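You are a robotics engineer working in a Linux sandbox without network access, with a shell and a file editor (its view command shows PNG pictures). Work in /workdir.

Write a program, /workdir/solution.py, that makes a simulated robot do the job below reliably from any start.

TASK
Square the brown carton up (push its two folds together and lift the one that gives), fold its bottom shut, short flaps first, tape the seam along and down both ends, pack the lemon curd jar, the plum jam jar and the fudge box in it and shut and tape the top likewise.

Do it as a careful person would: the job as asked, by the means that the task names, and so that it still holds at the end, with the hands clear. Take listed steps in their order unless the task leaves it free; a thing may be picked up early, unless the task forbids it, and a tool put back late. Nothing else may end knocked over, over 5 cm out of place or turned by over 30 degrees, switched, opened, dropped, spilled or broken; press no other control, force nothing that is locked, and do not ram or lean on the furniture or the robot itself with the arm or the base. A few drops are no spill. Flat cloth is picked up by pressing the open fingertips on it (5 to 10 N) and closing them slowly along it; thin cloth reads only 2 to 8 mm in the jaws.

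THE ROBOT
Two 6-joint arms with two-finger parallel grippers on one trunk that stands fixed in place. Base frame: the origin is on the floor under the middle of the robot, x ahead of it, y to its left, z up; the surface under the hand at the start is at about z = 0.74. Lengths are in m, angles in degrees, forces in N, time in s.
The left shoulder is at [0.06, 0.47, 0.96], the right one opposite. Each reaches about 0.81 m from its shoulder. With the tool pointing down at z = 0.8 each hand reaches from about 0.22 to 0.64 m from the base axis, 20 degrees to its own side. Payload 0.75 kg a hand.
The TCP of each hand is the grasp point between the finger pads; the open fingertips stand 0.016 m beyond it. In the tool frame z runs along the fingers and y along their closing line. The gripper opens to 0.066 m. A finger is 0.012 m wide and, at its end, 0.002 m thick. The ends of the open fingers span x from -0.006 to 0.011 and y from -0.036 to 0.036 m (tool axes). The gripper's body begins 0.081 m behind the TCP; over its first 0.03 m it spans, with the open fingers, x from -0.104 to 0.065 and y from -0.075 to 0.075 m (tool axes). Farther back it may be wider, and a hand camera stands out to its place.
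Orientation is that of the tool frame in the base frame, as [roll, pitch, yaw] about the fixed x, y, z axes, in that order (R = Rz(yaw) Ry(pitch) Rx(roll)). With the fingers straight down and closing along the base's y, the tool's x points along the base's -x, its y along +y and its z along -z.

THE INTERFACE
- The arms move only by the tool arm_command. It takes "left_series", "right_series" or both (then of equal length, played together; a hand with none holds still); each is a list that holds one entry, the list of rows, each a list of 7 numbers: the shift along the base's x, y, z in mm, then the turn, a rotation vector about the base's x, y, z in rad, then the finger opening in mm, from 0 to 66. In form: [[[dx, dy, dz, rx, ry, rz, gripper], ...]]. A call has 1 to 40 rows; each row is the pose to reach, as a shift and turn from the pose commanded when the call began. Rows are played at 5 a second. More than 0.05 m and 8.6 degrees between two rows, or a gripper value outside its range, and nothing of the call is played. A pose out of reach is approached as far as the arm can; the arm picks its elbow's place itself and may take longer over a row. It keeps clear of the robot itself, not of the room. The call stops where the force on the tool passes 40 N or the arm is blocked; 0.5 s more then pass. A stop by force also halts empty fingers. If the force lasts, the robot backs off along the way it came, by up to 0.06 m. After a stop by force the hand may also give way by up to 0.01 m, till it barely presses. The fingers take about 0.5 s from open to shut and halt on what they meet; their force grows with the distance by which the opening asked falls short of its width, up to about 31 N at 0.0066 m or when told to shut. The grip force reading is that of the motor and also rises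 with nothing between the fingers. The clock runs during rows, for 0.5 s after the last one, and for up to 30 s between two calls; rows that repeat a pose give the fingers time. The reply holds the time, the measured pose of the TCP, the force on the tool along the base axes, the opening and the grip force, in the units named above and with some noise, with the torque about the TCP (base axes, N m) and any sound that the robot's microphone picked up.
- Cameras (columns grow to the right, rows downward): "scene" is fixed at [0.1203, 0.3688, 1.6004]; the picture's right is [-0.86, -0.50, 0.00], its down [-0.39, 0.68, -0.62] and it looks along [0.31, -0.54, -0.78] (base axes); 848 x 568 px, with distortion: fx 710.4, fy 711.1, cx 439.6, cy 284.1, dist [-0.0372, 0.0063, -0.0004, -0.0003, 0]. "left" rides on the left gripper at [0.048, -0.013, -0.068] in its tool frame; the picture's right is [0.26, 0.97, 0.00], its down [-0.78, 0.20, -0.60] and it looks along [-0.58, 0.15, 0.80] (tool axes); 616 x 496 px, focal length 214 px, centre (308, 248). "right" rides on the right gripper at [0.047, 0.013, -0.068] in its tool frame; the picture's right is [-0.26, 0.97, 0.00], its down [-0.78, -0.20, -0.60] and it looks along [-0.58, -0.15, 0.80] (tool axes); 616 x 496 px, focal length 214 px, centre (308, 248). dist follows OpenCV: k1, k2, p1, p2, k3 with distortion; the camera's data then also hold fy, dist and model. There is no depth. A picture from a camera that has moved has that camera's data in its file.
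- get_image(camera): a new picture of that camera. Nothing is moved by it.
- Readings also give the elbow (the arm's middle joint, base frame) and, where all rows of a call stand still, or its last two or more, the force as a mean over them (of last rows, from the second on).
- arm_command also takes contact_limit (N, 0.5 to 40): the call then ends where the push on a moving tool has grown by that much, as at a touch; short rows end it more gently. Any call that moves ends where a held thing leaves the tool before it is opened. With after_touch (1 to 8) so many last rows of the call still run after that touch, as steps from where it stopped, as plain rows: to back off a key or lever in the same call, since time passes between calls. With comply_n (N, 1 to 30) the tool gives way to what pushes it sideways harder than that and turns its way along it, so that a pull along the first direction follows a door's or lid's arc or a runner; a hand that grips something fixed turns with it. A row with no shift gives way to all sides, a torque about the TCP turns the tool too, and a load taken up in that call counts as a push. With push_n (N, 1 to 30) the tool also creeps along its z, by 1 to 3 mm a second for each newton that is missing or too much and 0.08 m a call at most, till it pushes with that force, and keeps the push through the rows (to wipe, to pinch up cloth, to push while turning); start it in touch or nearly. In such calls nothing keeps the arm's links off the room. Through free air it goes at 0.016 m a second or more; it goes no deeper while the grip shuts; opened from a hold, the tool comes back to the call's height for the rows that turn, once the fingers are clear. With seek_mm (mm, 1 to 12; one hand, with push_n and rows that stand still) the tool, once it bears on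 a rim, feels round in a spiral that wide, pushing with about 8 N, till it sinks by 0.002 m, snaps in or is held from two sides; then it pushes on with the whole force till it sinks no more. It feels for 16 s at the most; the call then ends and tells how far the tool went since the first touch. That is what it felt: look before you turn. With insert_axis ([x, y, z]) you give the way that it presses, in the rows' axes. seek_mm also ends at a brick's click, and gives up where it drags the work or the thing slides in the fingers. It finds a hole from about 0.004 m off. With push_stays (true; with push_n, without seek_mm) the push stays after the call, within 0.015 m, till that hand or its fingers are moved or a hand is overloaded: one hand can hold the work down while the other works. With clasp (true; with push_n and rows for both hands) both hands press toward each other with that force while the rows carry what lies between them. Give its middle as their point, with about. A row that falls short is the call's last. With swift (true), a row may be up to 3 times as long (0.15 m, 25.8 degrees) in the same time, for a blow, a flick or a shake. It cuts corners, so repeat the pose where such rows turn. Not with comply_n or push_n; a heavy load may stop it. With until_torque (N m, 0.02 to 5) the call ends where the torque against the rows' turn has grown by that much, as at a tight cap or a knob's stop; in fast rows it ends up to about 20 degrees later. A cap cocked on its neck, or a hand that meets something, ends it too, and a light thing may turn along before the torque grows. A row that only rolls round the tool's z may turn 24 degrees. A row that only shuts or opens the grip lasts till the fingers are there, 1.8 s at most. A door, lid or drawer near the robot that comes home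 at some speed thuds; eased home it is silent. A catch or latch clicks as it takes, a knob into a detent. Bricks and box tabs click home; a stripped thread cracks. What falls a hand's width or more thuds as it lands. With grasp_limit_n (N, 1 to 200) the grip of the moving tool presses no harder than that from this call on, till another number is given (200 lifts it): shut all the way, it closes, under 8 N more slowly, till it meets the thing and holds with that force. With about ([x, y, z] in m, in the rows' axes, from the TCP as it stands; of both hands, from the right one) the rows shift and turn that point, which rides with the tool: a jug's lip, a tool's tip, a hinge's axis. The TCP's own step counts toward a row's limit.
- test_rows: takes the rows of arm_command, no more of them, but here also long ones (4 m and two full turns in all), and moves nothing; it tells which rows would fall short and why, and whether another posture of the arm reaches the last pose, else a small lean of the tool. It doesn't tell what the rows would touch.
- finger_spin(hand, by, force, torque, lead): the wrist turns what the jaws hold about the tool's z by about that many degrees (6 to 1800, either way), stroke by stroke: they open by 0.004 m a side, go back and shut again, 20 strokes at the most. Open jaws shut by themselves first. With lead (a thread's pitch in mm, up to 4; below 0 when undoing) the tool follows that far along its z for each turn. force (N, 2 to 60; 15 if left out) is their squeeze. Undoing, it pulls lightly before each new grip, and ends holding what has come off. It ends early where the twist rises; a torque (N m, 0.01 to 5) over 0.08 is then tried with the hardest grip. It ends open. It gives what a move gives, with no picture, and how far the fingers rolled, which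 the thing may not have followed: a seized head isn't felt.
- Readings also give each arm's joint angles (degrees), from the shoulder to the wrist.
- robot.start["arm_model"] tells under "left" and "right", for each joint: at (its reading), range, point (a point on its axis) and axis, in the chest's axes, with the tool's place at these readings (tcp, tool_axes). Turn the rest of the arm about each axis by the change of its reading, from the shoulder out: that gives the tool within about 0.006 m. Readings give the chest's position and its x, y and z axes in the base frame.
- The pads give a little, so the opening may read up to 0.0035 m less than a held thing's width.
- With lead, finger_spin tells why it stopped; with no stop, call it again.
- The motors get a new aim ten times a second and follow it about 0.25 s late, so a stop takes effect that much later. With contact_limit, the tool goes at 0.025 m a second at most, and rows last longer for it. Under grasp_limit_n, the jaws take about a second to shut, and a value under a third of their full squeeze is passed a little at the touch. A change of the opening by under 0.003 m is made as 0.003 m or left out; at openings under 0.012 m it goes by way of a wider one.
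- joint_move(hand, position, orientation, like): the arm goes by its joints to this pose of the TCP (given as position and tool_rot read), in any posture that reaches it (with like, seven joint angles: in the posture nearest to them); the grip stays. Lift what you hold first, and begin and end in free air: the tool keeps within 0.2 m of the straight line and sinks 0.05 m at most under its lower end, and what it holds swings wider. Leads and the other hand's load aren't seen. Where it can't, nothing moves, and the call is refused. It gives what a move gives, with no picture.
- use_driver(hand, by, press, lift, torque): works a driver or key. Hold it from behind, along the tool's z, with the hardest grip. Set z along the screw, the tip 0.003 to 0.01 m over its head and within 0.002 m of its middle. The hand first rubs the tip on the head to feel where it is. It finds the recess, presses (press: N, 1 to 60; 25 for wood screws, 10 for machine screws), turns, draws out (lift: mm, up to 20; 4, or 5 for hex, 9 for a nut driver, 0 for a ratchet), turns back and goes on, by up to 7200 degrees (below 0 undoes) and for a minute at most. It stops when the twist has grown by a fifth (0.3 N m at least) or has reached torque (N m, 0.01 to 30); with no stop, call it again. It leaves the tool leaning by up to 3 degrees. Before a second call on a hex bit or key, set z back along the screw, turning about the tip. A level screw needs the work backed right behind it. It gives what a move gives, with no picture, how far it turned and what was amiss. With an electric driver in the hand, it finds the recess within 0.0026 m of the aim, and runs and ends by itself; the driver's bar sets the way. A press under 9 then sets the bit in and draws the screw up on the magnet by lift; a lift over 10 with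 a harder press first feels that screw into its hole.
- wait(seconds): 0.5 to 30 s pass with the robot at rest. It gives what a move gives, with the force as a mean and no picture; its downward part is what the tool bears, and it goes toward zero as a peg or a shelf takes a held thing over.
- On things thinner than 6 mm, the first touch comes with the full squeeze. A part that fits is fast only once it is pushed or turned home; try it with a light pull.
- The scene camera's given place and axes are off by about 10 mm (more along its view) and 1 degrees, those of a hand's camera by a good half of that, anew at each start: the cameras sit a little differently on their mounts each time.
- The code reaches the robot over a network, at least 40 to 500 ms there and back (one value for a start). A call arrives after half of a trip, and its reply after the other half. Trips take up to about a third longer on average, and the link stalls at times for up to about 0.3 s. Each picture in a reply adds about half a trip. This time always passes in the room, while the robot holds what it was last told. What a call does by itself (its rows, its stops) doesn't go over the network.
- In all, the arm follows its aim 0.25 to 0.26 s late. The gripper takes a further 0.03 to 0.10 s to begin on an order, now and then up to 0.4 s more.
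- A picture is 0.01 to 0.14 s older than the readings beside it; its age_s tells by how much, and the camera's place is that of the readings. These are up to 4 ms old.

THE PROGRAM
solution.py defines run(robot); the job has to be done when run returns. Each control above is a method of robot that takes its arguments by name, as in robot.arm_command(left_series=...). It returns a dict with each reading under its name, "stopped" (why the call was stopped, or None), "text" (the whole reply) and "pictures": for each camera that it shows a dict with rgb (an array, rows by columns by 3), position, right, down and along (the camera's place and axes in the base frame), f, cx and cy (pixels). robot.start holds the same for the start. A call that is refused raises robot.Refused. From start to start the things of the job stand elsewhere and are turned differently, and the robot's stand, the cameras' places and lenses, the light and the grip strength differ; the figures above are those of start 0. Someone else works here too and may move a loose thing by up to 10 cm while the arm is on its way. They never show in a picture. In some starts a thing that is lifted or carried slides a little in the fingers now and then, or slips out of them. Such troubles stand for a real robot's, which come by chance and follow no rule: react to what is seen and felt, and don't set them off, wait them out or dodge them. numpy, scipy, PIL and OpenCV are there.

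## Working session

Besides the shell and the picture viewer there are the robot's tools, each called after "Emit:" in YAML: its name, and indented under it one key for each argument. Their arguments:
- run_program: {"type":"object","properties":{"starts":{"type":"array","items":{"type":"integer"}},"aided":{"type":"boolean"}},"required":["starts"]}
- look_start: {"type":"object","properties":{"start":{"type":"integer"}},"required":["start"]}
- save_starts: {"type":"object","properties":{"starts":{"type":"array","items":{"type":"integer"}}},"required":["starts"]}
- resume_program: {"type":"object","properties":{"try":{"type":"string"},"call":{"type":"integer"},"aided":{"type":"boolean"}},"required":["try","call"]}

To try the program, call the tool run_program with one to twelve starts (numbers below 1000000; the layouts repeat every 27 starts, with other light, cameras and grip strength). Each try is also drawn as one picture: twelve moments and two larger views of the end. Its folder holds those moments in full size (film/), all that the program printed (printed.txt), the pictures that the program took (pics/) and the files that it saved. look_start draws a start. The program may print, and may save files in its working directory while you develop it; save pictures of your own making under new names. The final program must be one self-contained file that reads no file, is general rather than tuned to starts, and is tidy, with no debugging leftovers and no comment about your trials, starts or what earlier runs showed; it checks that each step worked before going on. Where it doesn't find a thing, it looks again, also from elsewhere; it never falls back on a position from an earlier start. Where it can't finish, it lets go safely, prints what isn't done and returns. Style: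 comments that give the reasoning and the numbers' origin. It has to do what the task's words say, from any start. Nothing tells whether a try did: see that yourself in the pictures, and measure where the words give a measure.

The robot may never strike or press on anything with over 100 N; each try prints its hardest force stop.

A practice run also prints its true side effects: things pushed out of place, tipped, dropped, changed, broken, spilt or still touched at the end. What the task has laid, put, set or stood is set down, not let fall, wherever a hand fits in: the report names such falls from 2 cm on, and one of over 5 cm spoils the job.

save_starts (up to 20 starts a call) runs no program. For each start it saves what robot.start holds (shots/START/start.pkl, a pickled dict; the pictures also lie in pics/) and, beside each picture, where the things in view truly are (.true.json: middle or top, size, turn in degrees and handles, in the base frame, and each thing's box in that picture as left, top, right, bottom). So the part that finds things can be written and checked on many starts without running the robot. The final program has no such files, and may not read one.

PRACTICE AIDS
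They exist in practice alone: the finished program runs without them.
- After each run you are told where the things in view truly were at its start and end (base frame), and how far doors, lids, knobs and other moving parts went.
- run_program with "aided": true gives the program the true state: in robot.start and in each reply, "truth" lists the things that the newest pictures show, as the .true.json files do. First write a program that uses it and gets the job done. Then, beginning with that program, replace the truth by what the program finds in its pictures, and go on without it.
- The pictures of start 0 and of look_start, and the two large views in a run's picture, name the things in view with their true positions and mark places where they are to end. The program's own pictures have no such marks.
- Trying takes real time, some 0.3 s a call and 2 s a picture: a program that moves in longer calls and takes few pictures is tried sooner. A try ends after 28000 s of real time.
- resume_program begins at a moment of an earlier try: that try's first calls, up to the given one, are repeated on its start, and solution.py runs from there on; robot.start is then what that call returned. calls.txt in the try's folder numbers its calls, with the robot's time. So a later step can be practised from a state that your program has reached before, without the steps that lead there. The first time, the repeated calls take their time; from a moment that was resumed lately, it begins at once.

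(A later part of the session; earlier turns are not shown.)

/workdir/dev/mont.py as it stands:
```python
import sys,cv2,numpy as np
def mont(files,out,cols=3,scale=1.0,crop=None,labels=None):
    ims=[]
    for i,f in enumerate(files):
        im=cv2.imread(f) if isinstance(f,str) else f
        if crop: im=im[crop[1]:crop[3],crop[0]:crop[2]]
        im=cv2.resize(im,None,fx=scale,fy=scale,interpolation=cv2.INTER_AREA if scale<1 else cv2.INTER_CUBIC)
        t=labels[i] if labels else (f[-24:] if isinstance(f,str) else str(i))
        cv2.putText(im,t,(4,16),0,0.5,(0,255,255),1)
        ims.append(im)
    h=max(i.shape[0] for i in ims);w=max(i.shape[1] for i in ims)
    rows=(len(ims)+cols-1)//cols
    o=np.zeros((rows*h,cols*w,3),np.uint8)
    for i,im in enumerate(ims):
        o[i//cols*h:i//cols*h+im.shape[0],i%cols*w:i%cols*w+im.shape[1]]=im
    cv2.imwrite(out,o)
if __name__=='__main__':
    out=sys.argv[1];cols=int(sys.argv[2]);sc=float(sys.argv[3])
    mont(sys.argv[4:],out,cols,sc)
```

View /workdir/v/a.png

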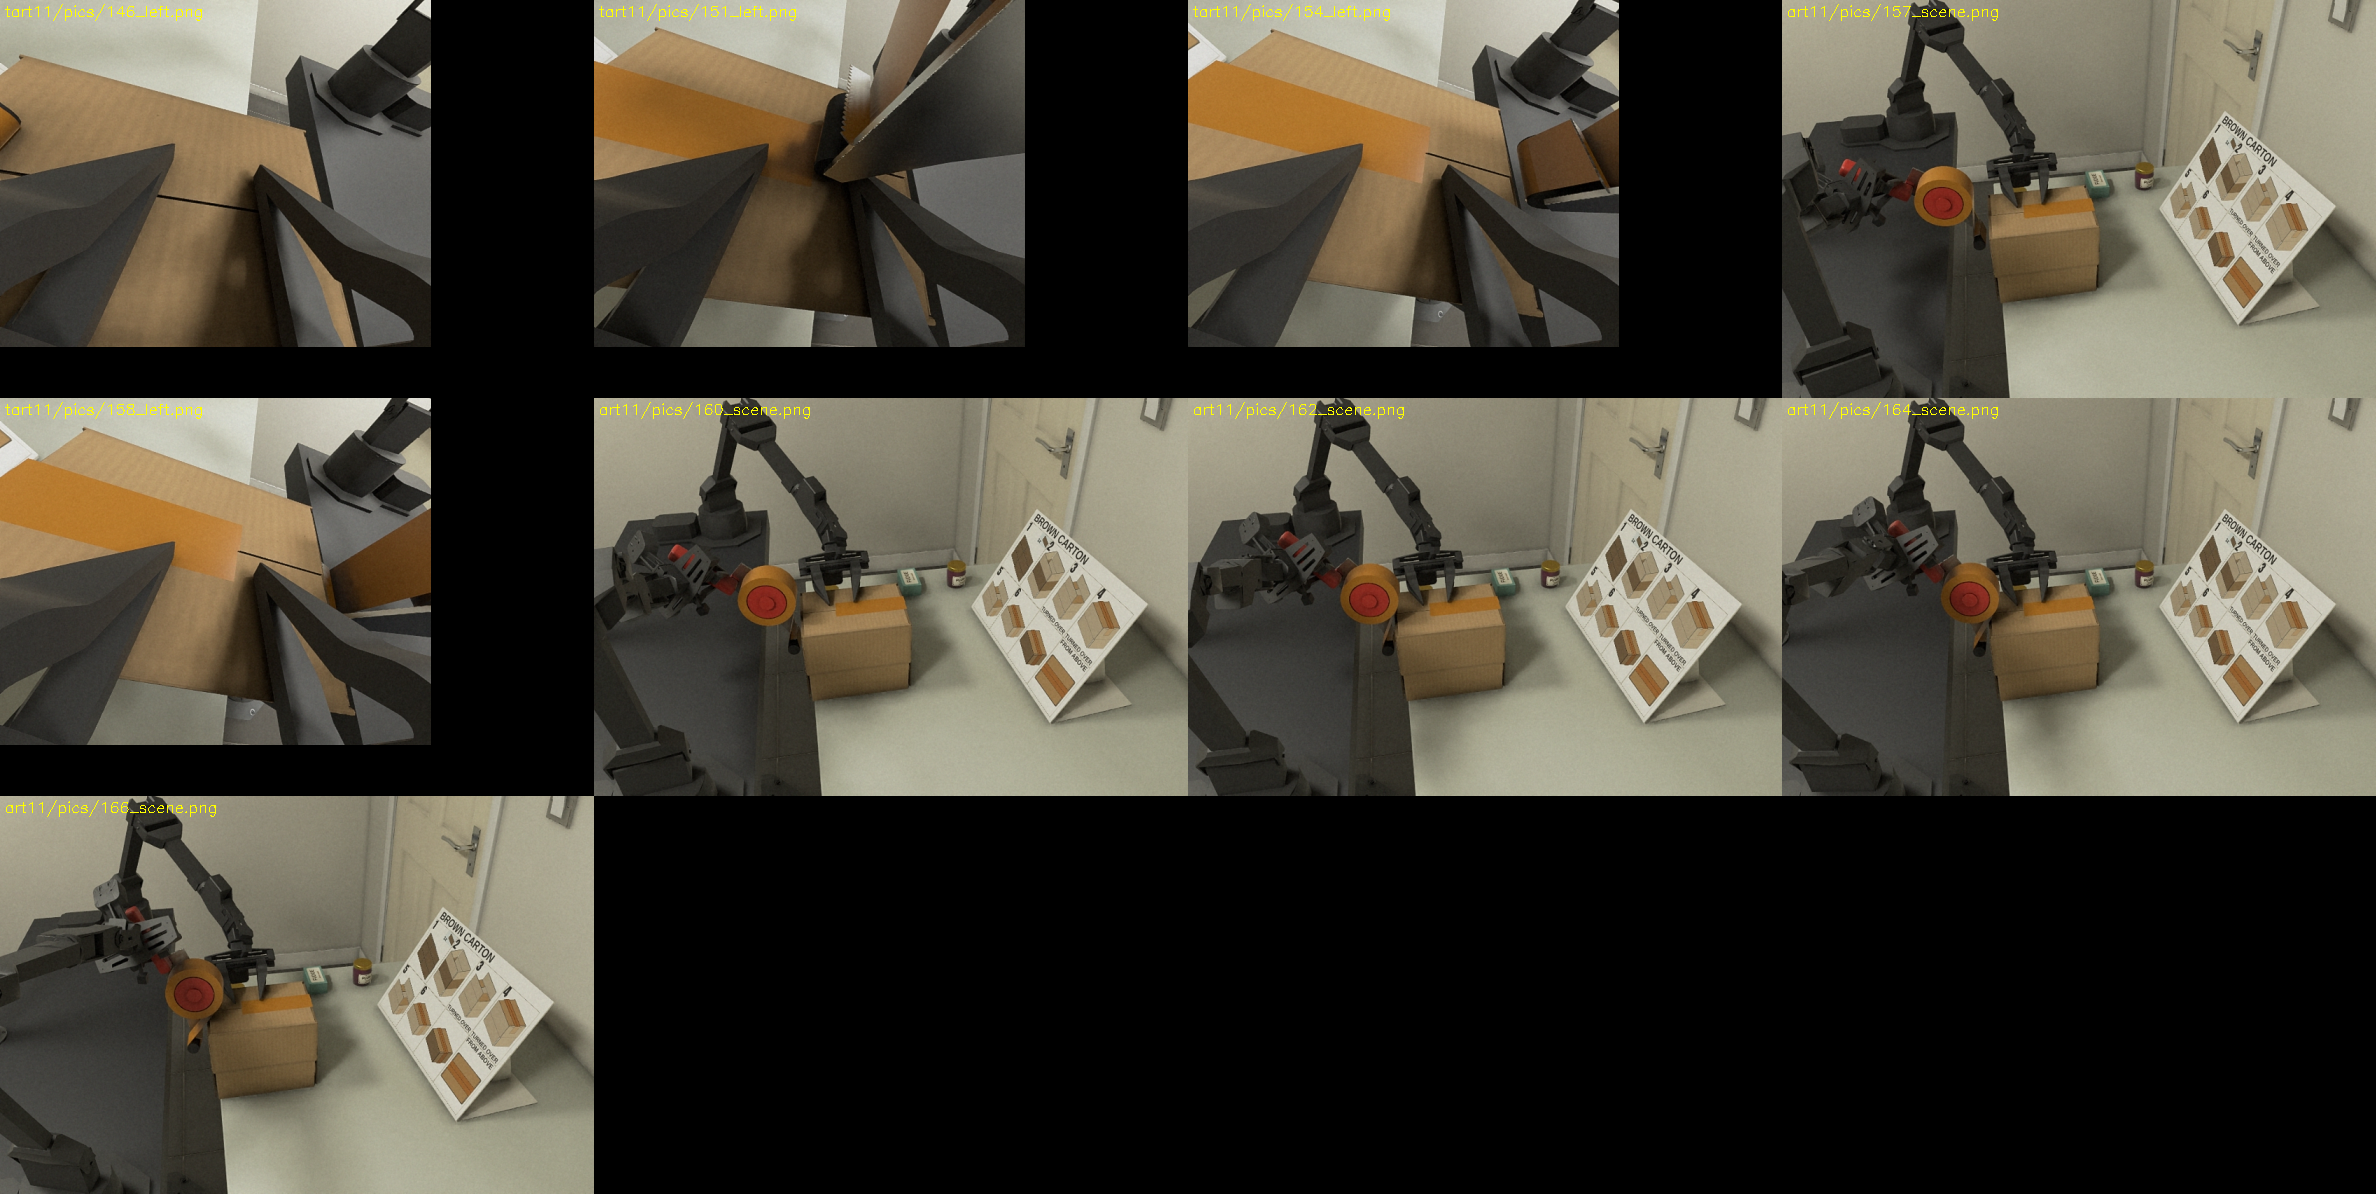

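```bash
cd /workdir; ls; ls dev; cat dev/lib0.py
```

```text
__pycache__
dev
pics
runs
shots
solution.py
start0
v
e1.py
e10.py
e11.py
e2.py
e3.py
e4.py
e5.py
e6.py
e7.py
e7_straddle.py
e8.py
e9.py
fitk.py
harness.py
last.sh
lib0.py
mk.sh
mock.py
mockr.py
mont.py
see.sh
top.py
viz.py
zoom.py
import numpy as np, cv2, time, json, pickle
from scipy.spatial.transform import Rotation as Rot, Slerp
np.set_printoptions(precision=4, suppress=True, linewidth=160)
def unit(v):
    v=np.asarray(v,float); return v/np.linalg.norm(v)
def frame(z,y):
    z=unit(z); y=np.asarray(y,float); y=unit(y-z*(y@z)); return np.column_stack([np.cross(y,z),y,z])
def rot(axis,deg): return Rot.from_rotvec(unit(axis)*np.radians(deg)).as_matrix()
DOWN=frame([0,0,-1],[0,1,0])
LOG=[]
class Bot:
    def __init__(s,robot):
        s.r=robot; s.last=robot.start; s.n=0
        s.grip={h:min(66,robot.start[h+'_gripper_width']*1000) for h in('left','right')}
        s.cmd={h:s.pose(h) for h in('left','right')}
    def pose(s,h):
        return np.array(s.last[h+'_position'],float),Rot.from_euler('xyz',s.last[h+'_tool_rot'],degrees=True).as_matrix()
    def take(s,r):
        if 'left_position' in r: s.last=r
        s.n+=1
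        return r
    def show(s,tag=''):
        r=s.last
        for h in('left','right'):
            print(f"[{s.n}] {tag} t={r['time']} {h[0]} p={r[h+'_position']} rot={r[h+'_tool_rot']} F={r[h+'_wrist_force']} w={r[h+'_gripper_width']} ff={r[h+'_finger_force']} q={r[h+'_joint angles']} err={(s.pose(h)[0]-s.cmd[h][0])*1000}")
        if r.get('stopped'): print('   STOPPED',r['stopped'])
    def truth(s,r=None,sub=''):
        for t in (r or s.last).get('truth',[]):
            if sub in t['name']: print('    ',{k:v for k,v in t.items() if k not in('box','moves','shut_open')})
    def pic(s,cam):
        r=s.take(s.r.get_image(camera=cam)); return r
    def go(s,left=None,right=None,v=0.2,w=35,hold=0,**kw):
        """left/right: list of (p,R,grip) way points"""
        ways={h:x for h,x in(('left',left),('right',right)) if x is not None}
        ways={h:(x if isinstance(x,list) else [x]) for h,x in ways.items()}
        n=max(len(x) for x in ways.values())
        cur={h:(s.cmd[h][0],s.cmd[h][1],s.grip[h]) for h in ways}
        rows={h:[] for h in ways}
        for i in range(n):
            nxt={}
            k=1
            for h in ways:
                t=ways[h][min(i,len(ways[h])-1)]
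                t=tuple(t)+(None,)*(3-len(t))
                t=tuple(cur[h][j] if t[j] is None else t[j] for j in range(3))
                nxt[h]=(np.array(t[0],float),t[1],t[2])
                d=np.linalg.norm(nxt[h][0]-cur[h][0]); a=np.degrees(Rot.from_matrix(nxt[h][1]@cur[h][1].T).magnitude())
                k=max(k,int(np.ceil(max(d/(v*0.2),a/(w*0.2))-1e-6)))
            for h in ways:
                rv=Rot.from_matrix(nxt[h][1]@cur[h][1].T).as_rotvec()
                for j in range(1,k+1):
                    f=j/k
                    rows[h].append((cur[h][0]+f*(nxt[h][0]-cur[h][0]),Rot.from_rotvec(rv*f).as_matrix()@cur[h][1],nxt[h][2]))
            cur=nxt
        for h in ways: rows[h]+= [rows[h][-1]]*hold
        N=len(next(iter(rows.values())))
        for a in range(0,N,40):
            args={}
            for h in ways:
                p0,R0=s.cmd[h]
                args[h+'_series']=[[[*map(float,(p-p0)*1000),*map(float,Rot.from_matrix(R@R0.T).as_rotvec()),float(g)] for p,R,g in rows[h][a:a+40]]]
            r=s.take(s.r.arm_command(**args,**kw))
            for h in ways:
                p,R,g=rows[h][a:a+40][-1]
                s.cmd[h]=(p,R); s.grip[h]=g
            if r['stopped']:
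                print('STOP:',r['stopped'])
                for h in SIDE: s.cmd[h]=s.pose(h)
                break
            LOG.append(({k:v for k,v in r.items() if k!='pictures'},dict(s.cmd)))
            pickle.dump(LOG,open('log.pkl','wb'))
        return r
SIDE={'left':1,'right':-1}
def Rz(a): c,s=np.cos(a),np.sin(a); return np.array([[c,-s,0],[s,c,0],[0,0,1]])
def Ry(a): c,s=np.cos(a),np.sin(a); return np.array([[c,0,s],[0,1,0],[-s,0,c]])
def fk(h,q):
    q=np.radians(q); m=-SIDE[h]
    A=Rz(m*q[0]); p=np.array([0.06,0.47*SIDE[h],0.96])+A@Ry(q[1])@[0.06,0,0.3]
    B=A@Ry(q[1]+q[3]); p=p+B@[0,0,0.3]
    R=B@Rz(m*q[4])@Ry(q[5])@Rz(m*q[6])
    return p+R@[0,0,0.1997],R
def ik(h,p,R,flip=None):
    if flip is None:
        q=ik(h,p,R,False)
        return q if q is None or abs(q[4])<=90 else ik(h,p,R,True)
    m=-SIDE[h]; w=np.asarray(p)-R@[0,0,0.1997]-[0.06,0.47*SIDE[h],0.96]
    hd=np.arctan2(w[1],w[0]); r=np.hypot(w[0],w[1]); d=np.hypot(r,w[2]); a=np.hypot(.06,.3); off=np.arctan2(.06,.3)
    c=(d*d-a*a-.09)/(2*a*.3)
    if abs(c)>1: return None
    e=np.arccos(c); q2=np.arctan2(r,w[2])-np.arctan2(.3*np.sin(e),a+.3*c)-off; q4=e+off
    W=(Rz(hd)@Ry(q2+q4)).T@R
    s=-1 if flip else 1
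    q6=s*np.arccos(np.clip(W[2,2],-1,1)); q5=np.arctan2(s*W[1,2],s*W[0,2]); q7=np.arctan2(s*W[2,1],-s*W[2,0])
    return np.degrees([m*hd,q2,0,q4,m*q5,q6,m*q7])
def T(r,name):
    for t in r.get('truth',[]):
        if t['name']==name: return t
def state(r):
    o=''
    for t in r.get('truth',[]):
        n=t['name']
        if n=='brown carton': o+=f"C{t['centre']} yaw{t['yaw']} tilt{t['tilt']} "
        elif 'now' in t and (abs(t['now'])>1) and 'back wall' not in n: o+=''.join(w[0] for w in n.split()[2:])+f"={t['now']:.0f} "
    return o
def brief(b,tag,hs=('left','right')):
    r=b.last; o=f"[{b.n}] {tag} t={r['time']} "
    for h in hs:
        o+=f"{h[0]}: p={np.round(np.array(r[h+'_position'])*1000).astype(int)} e={np.round((b.pose(h)[0]-b.cmd[h][0])*1000).astype(int)} F={np.round(r[h+'_wrist_force']).astype(int)} w={r[h+'_gripper_width']*1000:.0f} "
    extra=[l for l in r['text'].split('\n') if l and not l.startswith(("left","right","time","chest","stops so far"))]
    print(o,state(r),*extra)

def jac(h,q):
    p,R=fk(h,q); J=np.zeros((6,7))
    for i in (0,1,3,4,5,6):
        d=np.array(q,float); d[i]+=0.01; p2,R2=fk(h,d)
        J[:3,i]=(p2-p)/np.radians(.01); J[3:,i]=Rot.from_matrix(R2@R.T).as_rotvec()/np.radians(.01)
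    return J
KJ=np.array([68,140,1,250,40,55,5.])
def loaded(h,p,R,F,M=(0,0,0)):
    q=ik(h,p,R); tau=jac(h,q).T@np.r_[F,M]
    return fk(h,q+np.degrees(tau/KJ))
Z=np.array([0,0,1.])
def look(h,campos,target,up):
    al=unit(np.array(target)-campos); ri=unit(np.cross(al,up)); dn=np.cross(al,ri); s=SIDE[h]
    C=np.column_stack([ri,dn,al])
    T=np.column_stack([[s*0.26,0.97,0],[-0.78,s*0.2,-0.6],[-0.58,s*0.15,0.8]])
    u,_,vt=np.linalg.svd(C@T.T); R=u@vt
    return campos-R@np.array([0.047,-s*0.013,-0.068]),R
def qnow(b,h):
    q=np.array(b.last[h+'_joint angles'],float); return q
def jpath(h,q0,q1,step=7):
    n=int(np.ceil(np.abs(np.array(q1)-q0).max()/step))+1
    return [fk(h,np.array(q0)+(np.array(q1)-q0)*(i+1)/n) for i in range(n)]
def thing(b,name):
    t=T(b.last,name)
    return None if t is None else {k:t[k] for k in('centre','yaw','tilt','size','handles') if k in t}
from scipy.optimize import least_squares
def gun_truth(b,guess):
    t=T(b.last,'red tape gun')
    if t is None: return None
    c=np.array(t['centre']); hd=np.array(t['handles'][0])
    def res(v):
        G=Rot.from_rotvec(v).as_matrix()@guess
        yaw=np.degrees(np.arctan2(G[1,0],G[0,0])); w=np.hypot(G[0,0],G[1,0])
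        return np.r_[(c+G@[-0.093,-0.0174,0]-hd)*1000*2,np.degrees(np.arccos(G[2,2]))-t['tilt'],w*((yaw-t['yaw']+180)%360-180),v*0.5]
    v=least_squares(res,np.zeros(3)).x
    return c,Rot.from_rotvec(v).as_matrix()@guess
LO=np.array([-175,-104,-1,2,-175,-105,-175]);HI=np.array([175,70,1,178,175,126,175])
def ikn(h,p,R,ref):
    c=[ik(h,p,R,f) for f in (False,True)]
    if c[0] is None: raise RuntimeError(f'{h} out of reach {p}')
    return min(c,key=lambda q:np.abs(q-ref).sum()+1000*((q<LO)|(q>HI)).any())
def jgo(b,left=None,right=None,grip=None,**kw):
    W={}
    Q={h:(ikn(h,*b.cmd[h],qnow(b,h)),t if len(t)==7 else ikn(h,t[0],t[1],qnow(b,h))) for h,t in (('left',left),('right',right)) if t is not None}
    n=max(int(np.abs(a-c).max()/5)+1 for a,c in Q.values())
    for h,(a,c) in Q.items():
        t=left if h=='left' else right
        W[h]=[fk(h,a+(c-a)*(i+1)/n)+((t[2],) if len(t)==3 else ()) for i in range(n)]
    return b.go(**W,w=42.9,v=0.245,**kw)
def carton(b):
    """centre, u, n from truth"""
    C=T(b.last,'brown carton'); print('   carton',{k:C[k] for k in('centre','yaw','tilt')})
    return C
def plan(h,poses,ref=None,br=(False,)):
    """start joints on the wrist branch that keeps all poses within limits"""
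    best=None
    for f in br:
        q=ik(h,poses[0][0],poses[0][1],f); q0=q; m=1e9
        if q is None: raise RuntimeError(f'{h} reach {poses[0][0]}')
        for P in poses:
            c=[ik(h,P[0],P[1],g) for g in (False,True)]
            if c[0] is None: raise RuntimeError(f'{h} reach {P[0]}')
            q=min([q+(x-q+180)%360-180 for x in c],key=lambda x:np.abs(x-q).max())
            m=min(m,np.delete(np.minimum(q-LO,HI-q),2).min())
        sc=min(m,15)-(0 if ref is None else np.abs(q0-ref).max()/100)
        if best is None or sc>best[0]: best=(sc,q0,m)
    if best[2]<3: print('!! margin',h,best[2])
    return best[1]
def tube(b):
    """centre of tube, axis along long walls, from truth"""
    W={n:T(b.last,'brown carton'+n) for n in ('',' back wall',' left wall',' right wall')}
    f=np.array(W['']['centre']); k=np.array(W[' back wall']['centre']) if W[' back wall'] else None
    l,r=W[' left wall'],W[' right wall']
    c=(f+k)/2 if k is not None else (np.array(l['centre'])+r['centre'])/2
    a=np.radians(W['']['yaw']); return c,np.array([np.cos(a),np.sin(a),0])
```

```bash
cd /workdir; for f in e3 e6 e7 e8 e5 e11; do echo "#### $f"; cat dev/$f.py; done; cat dev/mk.sh dev/see.sh
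```

```text
#### e3
Z=np.array([0,0,1.])
def alpha(b):
    for n in ('left','right'):
        t=T(b.last,f'brown carton {n} wall')
        if t: return t['now']
    return 180-T(b.last,'brown carton back wall')['now']
def square(b):
    C=T(b.last,'brown carton'); c=np.array(C['centre']); a=np.radians(C['yaw'])
    u=np.array([np.cos(a),np.sin(a),0]); n=np.cross(Z,u); c[2]=0.74
    LF=c-0.105*u; H=c+0.105*u; RF=H+0.15*u
    th=np.radians(38)
    RL=frame(u*np.sin(th)-Z*np.cos(th),-Z)
    RR=frame(-u*np.sin(th)-Z*np.cos(th),Z)
    tipL=RL@[0.003,0,0.016]; tipR=RR@[0.003,0,0.016]
    pl=LF-0.012*u-tipL; pr=RF+0.016*u-tipR
    b.go(left=[(pl+0.15*Z,RL,0),(pl+0.03*Z,RL)],right=[(pr+0.15*Z,RR,0),(pr+0.03*Z,RR)]); brief(b,'above')
    b.go(left=(pl-0.002*Z,RL),right=(pr-0.006*Z,RR),v=0.03); brief(b,f'down')
    zl=b.pose('left')[0][2]; zr=b.pose('right')[0][2]
    b.pic('scene')
    pl[2]=zl+0.0007; pr[2]=zr+0.0062
    def servo(tl,tr,k=3):
        for i in range(k):
            b.go(left=(b.cmd['left'][0]+(tl-b.pose('left')[0]),RL),right=(b.cmd['right'][0]+(tr-b.pose('right')[0]),RR),v=0.03)
    servo(pl+0.002*Z,pr+0.002*Z,2)
    pl=pl+0.010*u; pr=pr-0.012*u
    servo(pl,pr)
    ol=b.cmd['left'][0]-b.pose('left')[0]; orr=b.cmd['right'][0]-b.pose('right')[0]
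    for F,up in ((8,0),(8,0.02),(11,0.02),(14,0.02),(17,0.02),(19,0.02)):
        b.go(left=loaded('left',pl+ol*Z,RL,F*u),right=loaded('right',pr+orr*Z+up*Z,RR,-F*u),v=0.03); brief(b,f'F {F} {up}')
        if alpha(b)>4: break
    arc=lambda al: pr+0.15*(u*(np.cos(np.radians(al))-1)+Z*np.sin(np.radians(al)))
    for al,F in ((15,11),(30,8),(45,6),(60,5),(75,4),(86,3)):
        t=arc(al)
        b.go(left=loaded('left',pl,RL,F*u),right=loaded('right',t,RR,-F*unit(t-pl)),v=0.05); brief(b,f'al {al}')
    b.go(left=loaded('left',pl,RL,2*u),right=loaded('right',t,RR,-4*Z-3*u),v=0.05); brief(b,f'press')
    b.go(left=[(pl-0.02*u+0.01*Z,RL)],v=0.03); brief(b,f'left off')
    b.go(left=[(pl-0.04*u+0.1*Z,RL),(pl-0.15*u+0.25*Z,RL)]); brief(b,f'left off')
    for al in (95,105):
        t=arc(al); b.go(right=loaded('right',t,RR,-4*unit(t-arc(0)+0.15*u)-2*u),v=0.05); brief(b,f'al {al}')
    for al in (115,125,135,143,150):
        t=arc(al); b.go(right=loaded('right',t,RR,-7*Z-1.5*u),v=0.05); brief(b,f'al {al}')
    b.pic('scene')
    b.go(right=[(arc(al)+0.01*Z,RR) for al in (135,120,105,90)]+[(arc(80)+0.03*Z,RR),(arc(70)+0.1*Z,RR)],v=0.05); brief(b,'off')
    b.pic('scene')
def run0(robot):
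    b=Bot(robot); square(b)
#### e6
def clasp_pose(c,u,m,half,tilt,gap=0):
    """tools on the end walls; m: carton axis along which tool +x lies; tilt toward m"""
    out={}
    for h in SIDE:
        d=u*SIDE[h]; b_=np.radians(tilt)
        z=d*np.cos(b_)+m*np.sin(b_); x=m*np.cos(b_)-d*np.sin(b_); R=np.column_stack([x,np.cross(z,x),z])
        edge=0.0025-0.0085*np.clip(tilt/8,-1,1)
        out[h]=(c-d*(half+gap)-R@[edge,0,0.016],R)
    return out
def squeeze(P,u,F):
    return {h:loaded(h,*P[h],F*u*SIDE[h]) for h in P}
def flip1(b):
    C=T(b.last,'brown carton'); c=np.array(C['centre']); a=np.radians(C['yaw'])
    u=np.array([np.cos(a),np.sin(a),0]); c[2]=0.74+0.10; n=np.cross(Z,u); F=6; c=c-0.022*n
    P=clasp_pose(c,u,-n,0.1085,0,0.02)
    Q={h:ik(h,P[h][0]+0.10*Z-0.02*u*SIDE[h],P[h][1],False) for h in P}; print(Q)
    b.grip=dict(left=66,right=66); jgo(b,**Q); brief(b,'over'); print(qnow(b,'left'),qnow(b,'right'))
    b.go(**P); brief(b,'beside')
    P=clasp_pose(c,u,-n,0.1085,0); b.go(**P,v=0.05); brief(b,'touch')
    b.go(**squeeze(P,u,F),v=0.05); brief(b,'squeeze')
    b.go(**squeeze(clasp_pose(c+0.04*Z,u,-n,0.1085,0),u,F),v=0.05); brief(b,'lift')
    c1=np.array([0.42,-0.08,0.74+0.195]); u1=np.array([0,-1.,0]); n=np.cross(Z,u1)
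    b.go(**squeeze(clasp_pose(c1,u1,-n,0.1085,0),u1,F),v=0.08); brief(b,'lift')
    W=[squeeze(clasp_pose(c1,u1,rot([0,1,0],a)@-n,0.1085,0),u1,F) for a in range(6,91,6)]
    b.go(**{h:[w[h] for w in W] for h in SIDE}); brief(b,'turned')
    b.pic('scene'); m=Z
    c1[2]=0.74+0.1465+0.01
    b.go(**squeeze(clasp_pose(c1,u1,m,0.1085,0),u1,F),v=0.05); brief(b,'down')
    c1[2]=0.74+0.1465-0.005
    b.go(**squeeze(clasp_pose(c1,u1,m,0.1085,0),u1,F),v=0.05); brief(b,'down')
    b.go(**clasp_pose(c1,u1,m,0.1085,0,0.02),v=0.05); brief(b,'release')
    b.go(**clasp_pose(c1+0.16*Z,u1,m,0.1085,0,0.06),v=0.1); brief(b,'up')
    b.pic('scene'); b.take(b.r.wait(seconds=0.5))
def run(robot):
    b=Bot(robot); square(b); flip1(b); b.truth(sub='wall')
#### e7
def way(f,L): 
    W=[f(*x) for x in L]; return {h:[w[h] for w in W] for h in W[0]}
def shorts(b):
    c,u=tube(b); print('tube',c,u); n=np.cross(Z,u)
    def pt(s,hh,g=66,F=0,Fz=0):
        o={}
        for h in SIDE:
            d=u*SIDE[h]; H=c-0.105*d; H[2]=0.909
            R=frame(-Z+0.18*d+0.15*n,-u); k=R[:,1]*np.sign(R[:,1]@d)
            o[h]=loaded(h,H+s*d+hh*Z+(0.01-0.005*SIDE[h])*n-k*(g/2000)-R@[0.0025,0,0.016],R,F*d-Fz*Z)+(g,)
        return o
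    P=pt(-0.05,0.07); b.grip=dict(left=66,right=66)
    jgo(b,**{h:ik(h,P[h][0],P[h][1],False) for h in P}); brief(b,'over')
    b.go(**pt(-0.025,0.055),v=0.08)
    L=[]
    for a,r in ((0,0.055),(15,0.055),(30,0.055),(50,0.055),(70,0.052),(90,0.045)):
        a=np.radians(a); M=0.14*min(1,a/0.3)
        L.append((r*np.sin(a),r*np.cos(a)+0.002,66,M/r*np.cos(a)+1.5*np.cos(a),(M/r+2)*np.sin(a)))
    b.go(**way(pt,L),v=0.06); brief(b,'fold')
    b.go(**pt(0.042,-0.028,60,0,6),v=0.06); brief(b,'down')
    for s,g in ((0.03,40),(0.02,26),(0.014,19),(0.01,14)):
        b.go(**pt(s,-0.028,g,0,6),v=0.03,hold=1); brief(b,f'squeeze {g}'); print('    ff',b.last['left_finger_force'],b.last['right_finger_force'])
    b.pic('scene')
    b.go(**pt(0.04,-0.022,60,0,4),v=0.08); brief(b,'open')
    b.go(**way(pt,((0.04,0.04),(-0.03,0.11))),v=0.15); brief(b,'off')
    b.pic('scene')
def yaw90(b,goal):
    c,u=tube(b); n=np.cross(Z,u); print('tube',c,u)
    p=c-0.0767*n; p[2]=0.972; R=frame(-Z,-n)
    W=[]
    for f in np.linspace(0,1,12):
        Q=rot(Z,f*np.degrees(np.arctan2(n[0],n[1]))); cc=c+(goal-c)*f; q=cc+Q@(p-c); q[2]=p[2]; W.append((q,Q@R))
    jgo(b,left=(np.array([0.33,0.2,1.05]),DOWN),right=plan('right',[(p+0.05*Z,R)]+W,qnow(b,'right'))); brief(b,'over')
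    b.go(right=(p+0.05*Z,R,40),v=0.1)
    b.go(right=(p,R,40),v=0.1); brief(b,'down')
    b.go(right=(b.cmd['right'][0]+p-b.pose('right')[0],R,0),hold=2); brief(b,'shut')
    d=b.cmd['right'][0]-p
    b.go(right=[(q+d,Q) for q,Q in W],v=0.1,w=30); brief(b,'turned')
    b.go(right=(None,None,40),hold=2); b.go(right=(W[-1][0]+0.07*Z,None)); brief(b,'off'); b.pic('scene')
def run(robot):
    b=Bot(robot); square(b); flip1(b); shorts(b)
#### e8
def yaw90(b,goal):
    c,u=tube(b); n=np.cross(Z,u); print('tube',c,u)
    p=c-0.0767*n; p[2]=0.935; R=frame(-Z,-n)
    W=[]
    for f in np.linspace(0,1,12):
        Q=rot(Z,f*(4+np.degrees(np.arctan2(n[0],n[1])))); cc=c+(goal-c)*f; q=cc+Q@(p-c); q[2]=p[2]; W.append((q,Q@R))
    e=np.radians(40); L=frame([0,-np.cos(e),-np.sin(e)],[-1,0,0])
    b.grip['right']=40
    jgo(b,left=ik('left',np.array([0.38,0.13,1.05]),L,False),right=plan('right',[(p+0.085*Z,R)]+W,qnow(b,'right'))); brief(b,'over')
    b.go(right=(p,R,40),v=0.1); brief(b,'down')
    b.go(right=(None,R,0),hold=2); brief(b,'shut')
    d=b.cmd['right'][0]-p
    b.go(right=[(q+d,Q) for q,Q in W],v=0.1,w=30); brief(b,'turned'); b.pic('scene'); b.take(b.r.wait(seconds=0.5))
def longs(b,top=0.9125):
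    c,u=tube(b); print('tube',c,u); u=u*np.sign(u[0]); n=np.cross(Z,u); c[2]=top
    def pt(s,hh,el,x,g=50,F=0,Fz=0):
        d=-n; H=c-0.0767*d; e=np.radians(el)
        z=d*np.cos(e)-Z*np.sin(e); X=d*np.sin(e)+Z*np.cos(e); R=np.column_stack([X,np.cross(z,X),z])
        return loaded('left',H+s*d+hh*Z+x*u-R@[-0.006,0,0.016],R,F*d-Fz*Z)+(g,)
    def rt(s,hh,x,F=0,Fz=0,el=50):
        d=n; H=c-0.0767*d; e=np.radians(el); R=frame(d*np.cos(e)-Z*np.sin(e),d)
        return loaded('right',H+s*d+hh*Z+x*u-R@[0.0025,0.033,0.016],R,F*d-Fz*Z)+(66,)
    def arc(rs):
        L=[(-0.025,0.06,0,0)]
        for a,r in zip((0,20,45,70,90),rs):
            a=np.radians(a); M=0.22*min(1,a/0.3)
            L.append((r*np.sin(a),r*np.cos(a)+0.002,(M/r+1)*np.cos(a),(M/r+2)*np.sin(a)))
        return L
    x=-0.04
    b.go(right=(None,None,30),hold=1); p,R=b.cmd['right']
    b.go(right=[(p+0.085*Z,R),(p+0.10*Z-0.05*n,R)]); 
    p=c+0.0767*n+x*u+0.025*Z; R=frame(-Z+0.6*u,-n); b.grip.update(left=40,right=66)
    print(ik('left',p+0.08*Z-0.03*u,R,False),qnow(b,'left'))
    jgo(b,left=ik('left',p+0.08*Z-0.03*u,R,False),right=ik('right',*rt(-0.05,0.08,x)[:2],False)); brief(b,'over')
    b.go(left=(p,R,40),v=0.1); b.go(left=(p,R,0),hold=1); brief(b,'clamp')
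    b.go(right=[rt(s,hh,x,F,Fz) for s,hh,F,Fz in arc((0.058,0.058,0.058,0.051,0.05))],v=0.08); brief(b,'right flap')
    b.pic('scene')
    b.go(left=(None,None,30),hold=1); p,R=b.cmd['left']
    b.go(left=[(p+0.08*Z-0.03*u,R),(p+0.09*Z+0.05*n-0.03*u,R)]); 
    b.grip['left']=50
    jgo(b,left=ik('left',*pt(-0.05,0.08,35,x)[:2],False)); brief(b,'let go')
    b.go(left=[pt(s,hh,35,x,50,F,Fz) for s,hh,F,Fz in arc((0.058,)*5)],v=0.08); brief(b,'left flap')
    b.pic('scene'); b.pic('left')
    b.go(left=[pt(0.06,0.008,28,x,Fz=3),pt(0.097,0.008,24,x,Fz=3)],v=0.08); brief(b,'across')
    b.go(left=pt(0.097,0.002,24,x,Fz=8),v=0.08); brief(b,'press')
    b.go(right=[rt(0.02,0.03,x),rt(-0.06,0.11,x)]); brief(b,'off')
    b.pic('scene'); b.pic('left'); b.pic('right'); b.take(b.r.wait(seconds=0.5))
    return pt
def run(robot):
    b=Bot(robot); square(b); flip1(b); shorts(b); yaw90(b,np.array([0.385,-0.11,0])); longs(b)
#### e5
GX=-0.050; GY=-0.0174
RG=np.array([0.141,-0.050,0])
class Gun: pass
gun=Gun(); gun.R=rot([0,1,0],-54)@np.diag([1,-1,-1.]); gun.p=gun.R@[-GX,-GY,0]
def gunR(s,lean):
    gx=-Z*np.cos(np.radians(lean))-s*np.sin(np.radians(lean)); gz=np.cross(Z,s)
    return np.column_stack([gx,np.cross(gz,gx),gz])
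def gunpose(P,s,lean):
    G=gunR(s,lean); R=G@gun.R.T; return P-G@RG-R@gun.p,R
def info(b,tag,cal=False):
    r=b.last; p,R=b.pose('right'); g=gun_truth(b,R@gun.R)
    o=f"[{b.n}] {tag} t={r['time']} e={np.round((p-b.cmd['right'][0])*1000)} er={np.round(Rot.from_matrix(R@b.cmd['right'][1].T).as_rotvec(degrees=True))} F={np.round(r['right_wrist_force'])} M={r['right_moment']} w={r['right_gripper_width']*1000:.1f} Lz={r['left_position'][2]} LF={np.round(r['left_wrist_force'])} roller est {np.round((p+R@(gun.p+gun.R@RG))*1000)}"
    if g:
        c,G=g; o+=f" true {np.round((c+G@RG)*1000)} slip {np.round(Rot.from_matrix((R@gun.R).T@G).as_rotvec(degrees=True))}"
        if cal: gun.R=R.T@G; gun.p=R.T@(c-p); o+=f' CAL {gun.p} {Rot.from_matrix(gun.R@np.diag([1,-1,-1.])).as_rotvec(degrees=True)}'
    extra=[l for l in r['text'].split('\n') if l and not l.startswith(("left","right","time","chest","stops so far"))]
    print(o,state(r),*extra)
    for t in b.last.get('truth',[]):
        if 'tape' in t['name'] and t['name']!='red tape gun': print('      ',t)
def fetch(b):
    G=T(b.last,'red tape gun')
    g=np.array(G['centre']); a=np.radians(G['yaw']); gx=np.array([np.cos(a),np.sin(a),0]); gy=np.cross(Z,gx)
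    R=frame(-Z,-gy); p=g+GX*gx+GY*gy; p[2]=0.766
    jgo(b,right=ik('right',p+0.12*Z,R,False))
    b.go(right=(p+0.04*Z,R,50))
    for i in range(2): b.go(right=(b.cmd['right'][0]+p-b.pose('right')[0],R,50),v=0.05)
    b.go(right=(None,R,0),hold=2); b.pic('right'); info(b,'shut')
    b.go(right=[(p+0.19*(np.sin(a)*Z+(1-np.cos(a))*gx),R) for a in np.radians([15,30,45,56])]+[(p+0.08*gx+0.28*Z,R)],v=0.1); info(b,'lift')
    b.take(b.r.wait(seconds=1)); info(b,'lift')
def run5(robot):
    b=Bot(robot)
    fetch(b)
    L=look('left',np.array([0.37,-0.03,0.87]),[0.37,-0.25,0.85],-Z)
    s=np.array([-1.,0,0]); P=np.array([0.46,-0.27,0.7515+0.0125])
    A=gunpose(P+0.08*Z,s,20); print(ik('right',*A))
    b.go(right=jpath('right',ik('right',*b.cmd['right']),ik('right',*A)),left=jpath('left',qnow(b,'left'),ik('left',*L)),w=42)
    b.pic('left'); b.pic('right'); b.take(b.r.wait(seconds=0.5)); info(b,'upright',True)
    L=look('left',np.array([0.37,0.10,0.87]),[0.37,-0.12,0.85],-Z)
    P=np.array([0.385,-0.105,0.761])
    b.go(left=L,right=gunpose(P+0.06*Z,s,10))
    for lean,d in ((10,1),(45,1),(62,1),(45,-1),(-30,-1)):
        b.go(right=gunpose(P+0.04*Z,s,lean),v=0.1); info(b,f'over {lean}')
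        b.go(right=gunpose(P-0.015*Z,s,lean),v=0.05,hold=5); info(b,f'press {lean}')
        b.pic('left')
        b.go(right=gunpose(P-0.015*Z+0.05*s*d,s,lean),v=0.05); info(b,f'along {lean}')
        b.go(right=gunpose(P+0.04*Z+0.05*s*d,s,lean),v=0.05); info(b,f'up {lean}')
        b.pic('left')
#### e11
def pre(robot):
    b=Bot(robot); square(b); flip1(b); shorts(b); yaw90(b,np.array([0.385,-0.11,0])); pt=longs(b)
    c,u=tube(b); u=u*np.sign(u[0]); c[2]=0.9145
    fetch(b); s=-u; info(b,'cal',True)
    A=gunpose(c+0.14*u-0.02*Z+[0,-0.12,0],s,15); print(ik('right',*A,False),qnow(b,'right'))
    jgo(b,right=ik('right',*A,False))
    b.go(left=pt(0.097,0.002,24,-0.04,Fz=13))
    b.pic('scene'); b.take(b.r.wait(seconds=0.5)); info(b,'upright',True)
    return b,c,u,pt
def run(robot):
    b,c,u,pt=pre(robot); s=-u
    def G(x,z,lean): return gunpose(c+x*u+z*Z,s,lean)
    b.go(right=G(0.14,-0.04,15),v=0.1); info(b,'beside')
    for x in (0.125,0.118,0.11):
        b.go(right=G(x,-0.04,15),v=0.05); info(b,f'touch {x}')
    b.pic('scene')
    for z in (-0.02,0.0,0.015):
        b.go(right=G(0.113,z,15),v=0.05); info(b,f'up {z}')
    b.go(right=[G(0.105,0.02,20),G(0.09,0.015,25)],v=0.05); info(b,f'edge')
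    b.pic('scene')
    b.go(right=[G(0.07,0.005,25)],v=0.05); info(b,f'top')
    b.go(right=[G(0.04,0.005,25)],v=0.05); info(b,f'top')
    b.pic('scene'); b.pic('left')
    b.go(left=[pt(0.09,0.004,24,-0.04,Fz=5),pt(0.035,0.004,24,-0.04,Fz=5),pt(0.035,0.002,24,-0.04,Fz=13)],v=0.08); info(b,'left aside',True)
    c,u=tube(b); u=u*np.sign(u[0]); c[2]=0.9145; s=-u; print(c,u)
    for x,z,l in ((0.0,0.008,35),(-0.06,0.008,48),(-0.10,0.008,58),(-0.115,0.003,62),(-0.118,-0.02,62),(-0.116,-0.05,62)):
        print(ik('right',*G(x,z,l),False))
        b.go(right=G(x,z,l),v=0.05); info(b,f'on {x} {z} {l}')
        if x in(-0.06,-0.115): b.pic('left')
    b.pic('scene'); b.pic('left')
    for l in (52,44,36,28):
        b.go(right=G(-0.116,-0.05,l),v=0.05); info(b,f'cut {l}'); b.pic('scene')
#!/bin/bash
# mk.sh "files" [try call]
cd /workdir
( cat $1; if [ -n "$2" ]; then echo "RESUME=('$2',$3)"; else echo "RESUME=None"; fi; cat dev/harness.py ) > solution.py
python3 -m py_compile solution.py
#!/bin/bash
# see.sh cols scale : print out.txt of newest run (live part) and montage of its pictures
cd /workdir; d=$(ls -d runs/* | tail -1); echo $d
if grep -q "live from here" $d/out.txt; then sed -n '/live from here/,$p' $d/out.txt; else cat $d/out.txt; fi
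f=$(ls $d/pics/*.png | grep -v /000_); [ -n "$f" ] && python3 dev/mont.py v/a.png ${1:-3} ${2:-1} $f
```

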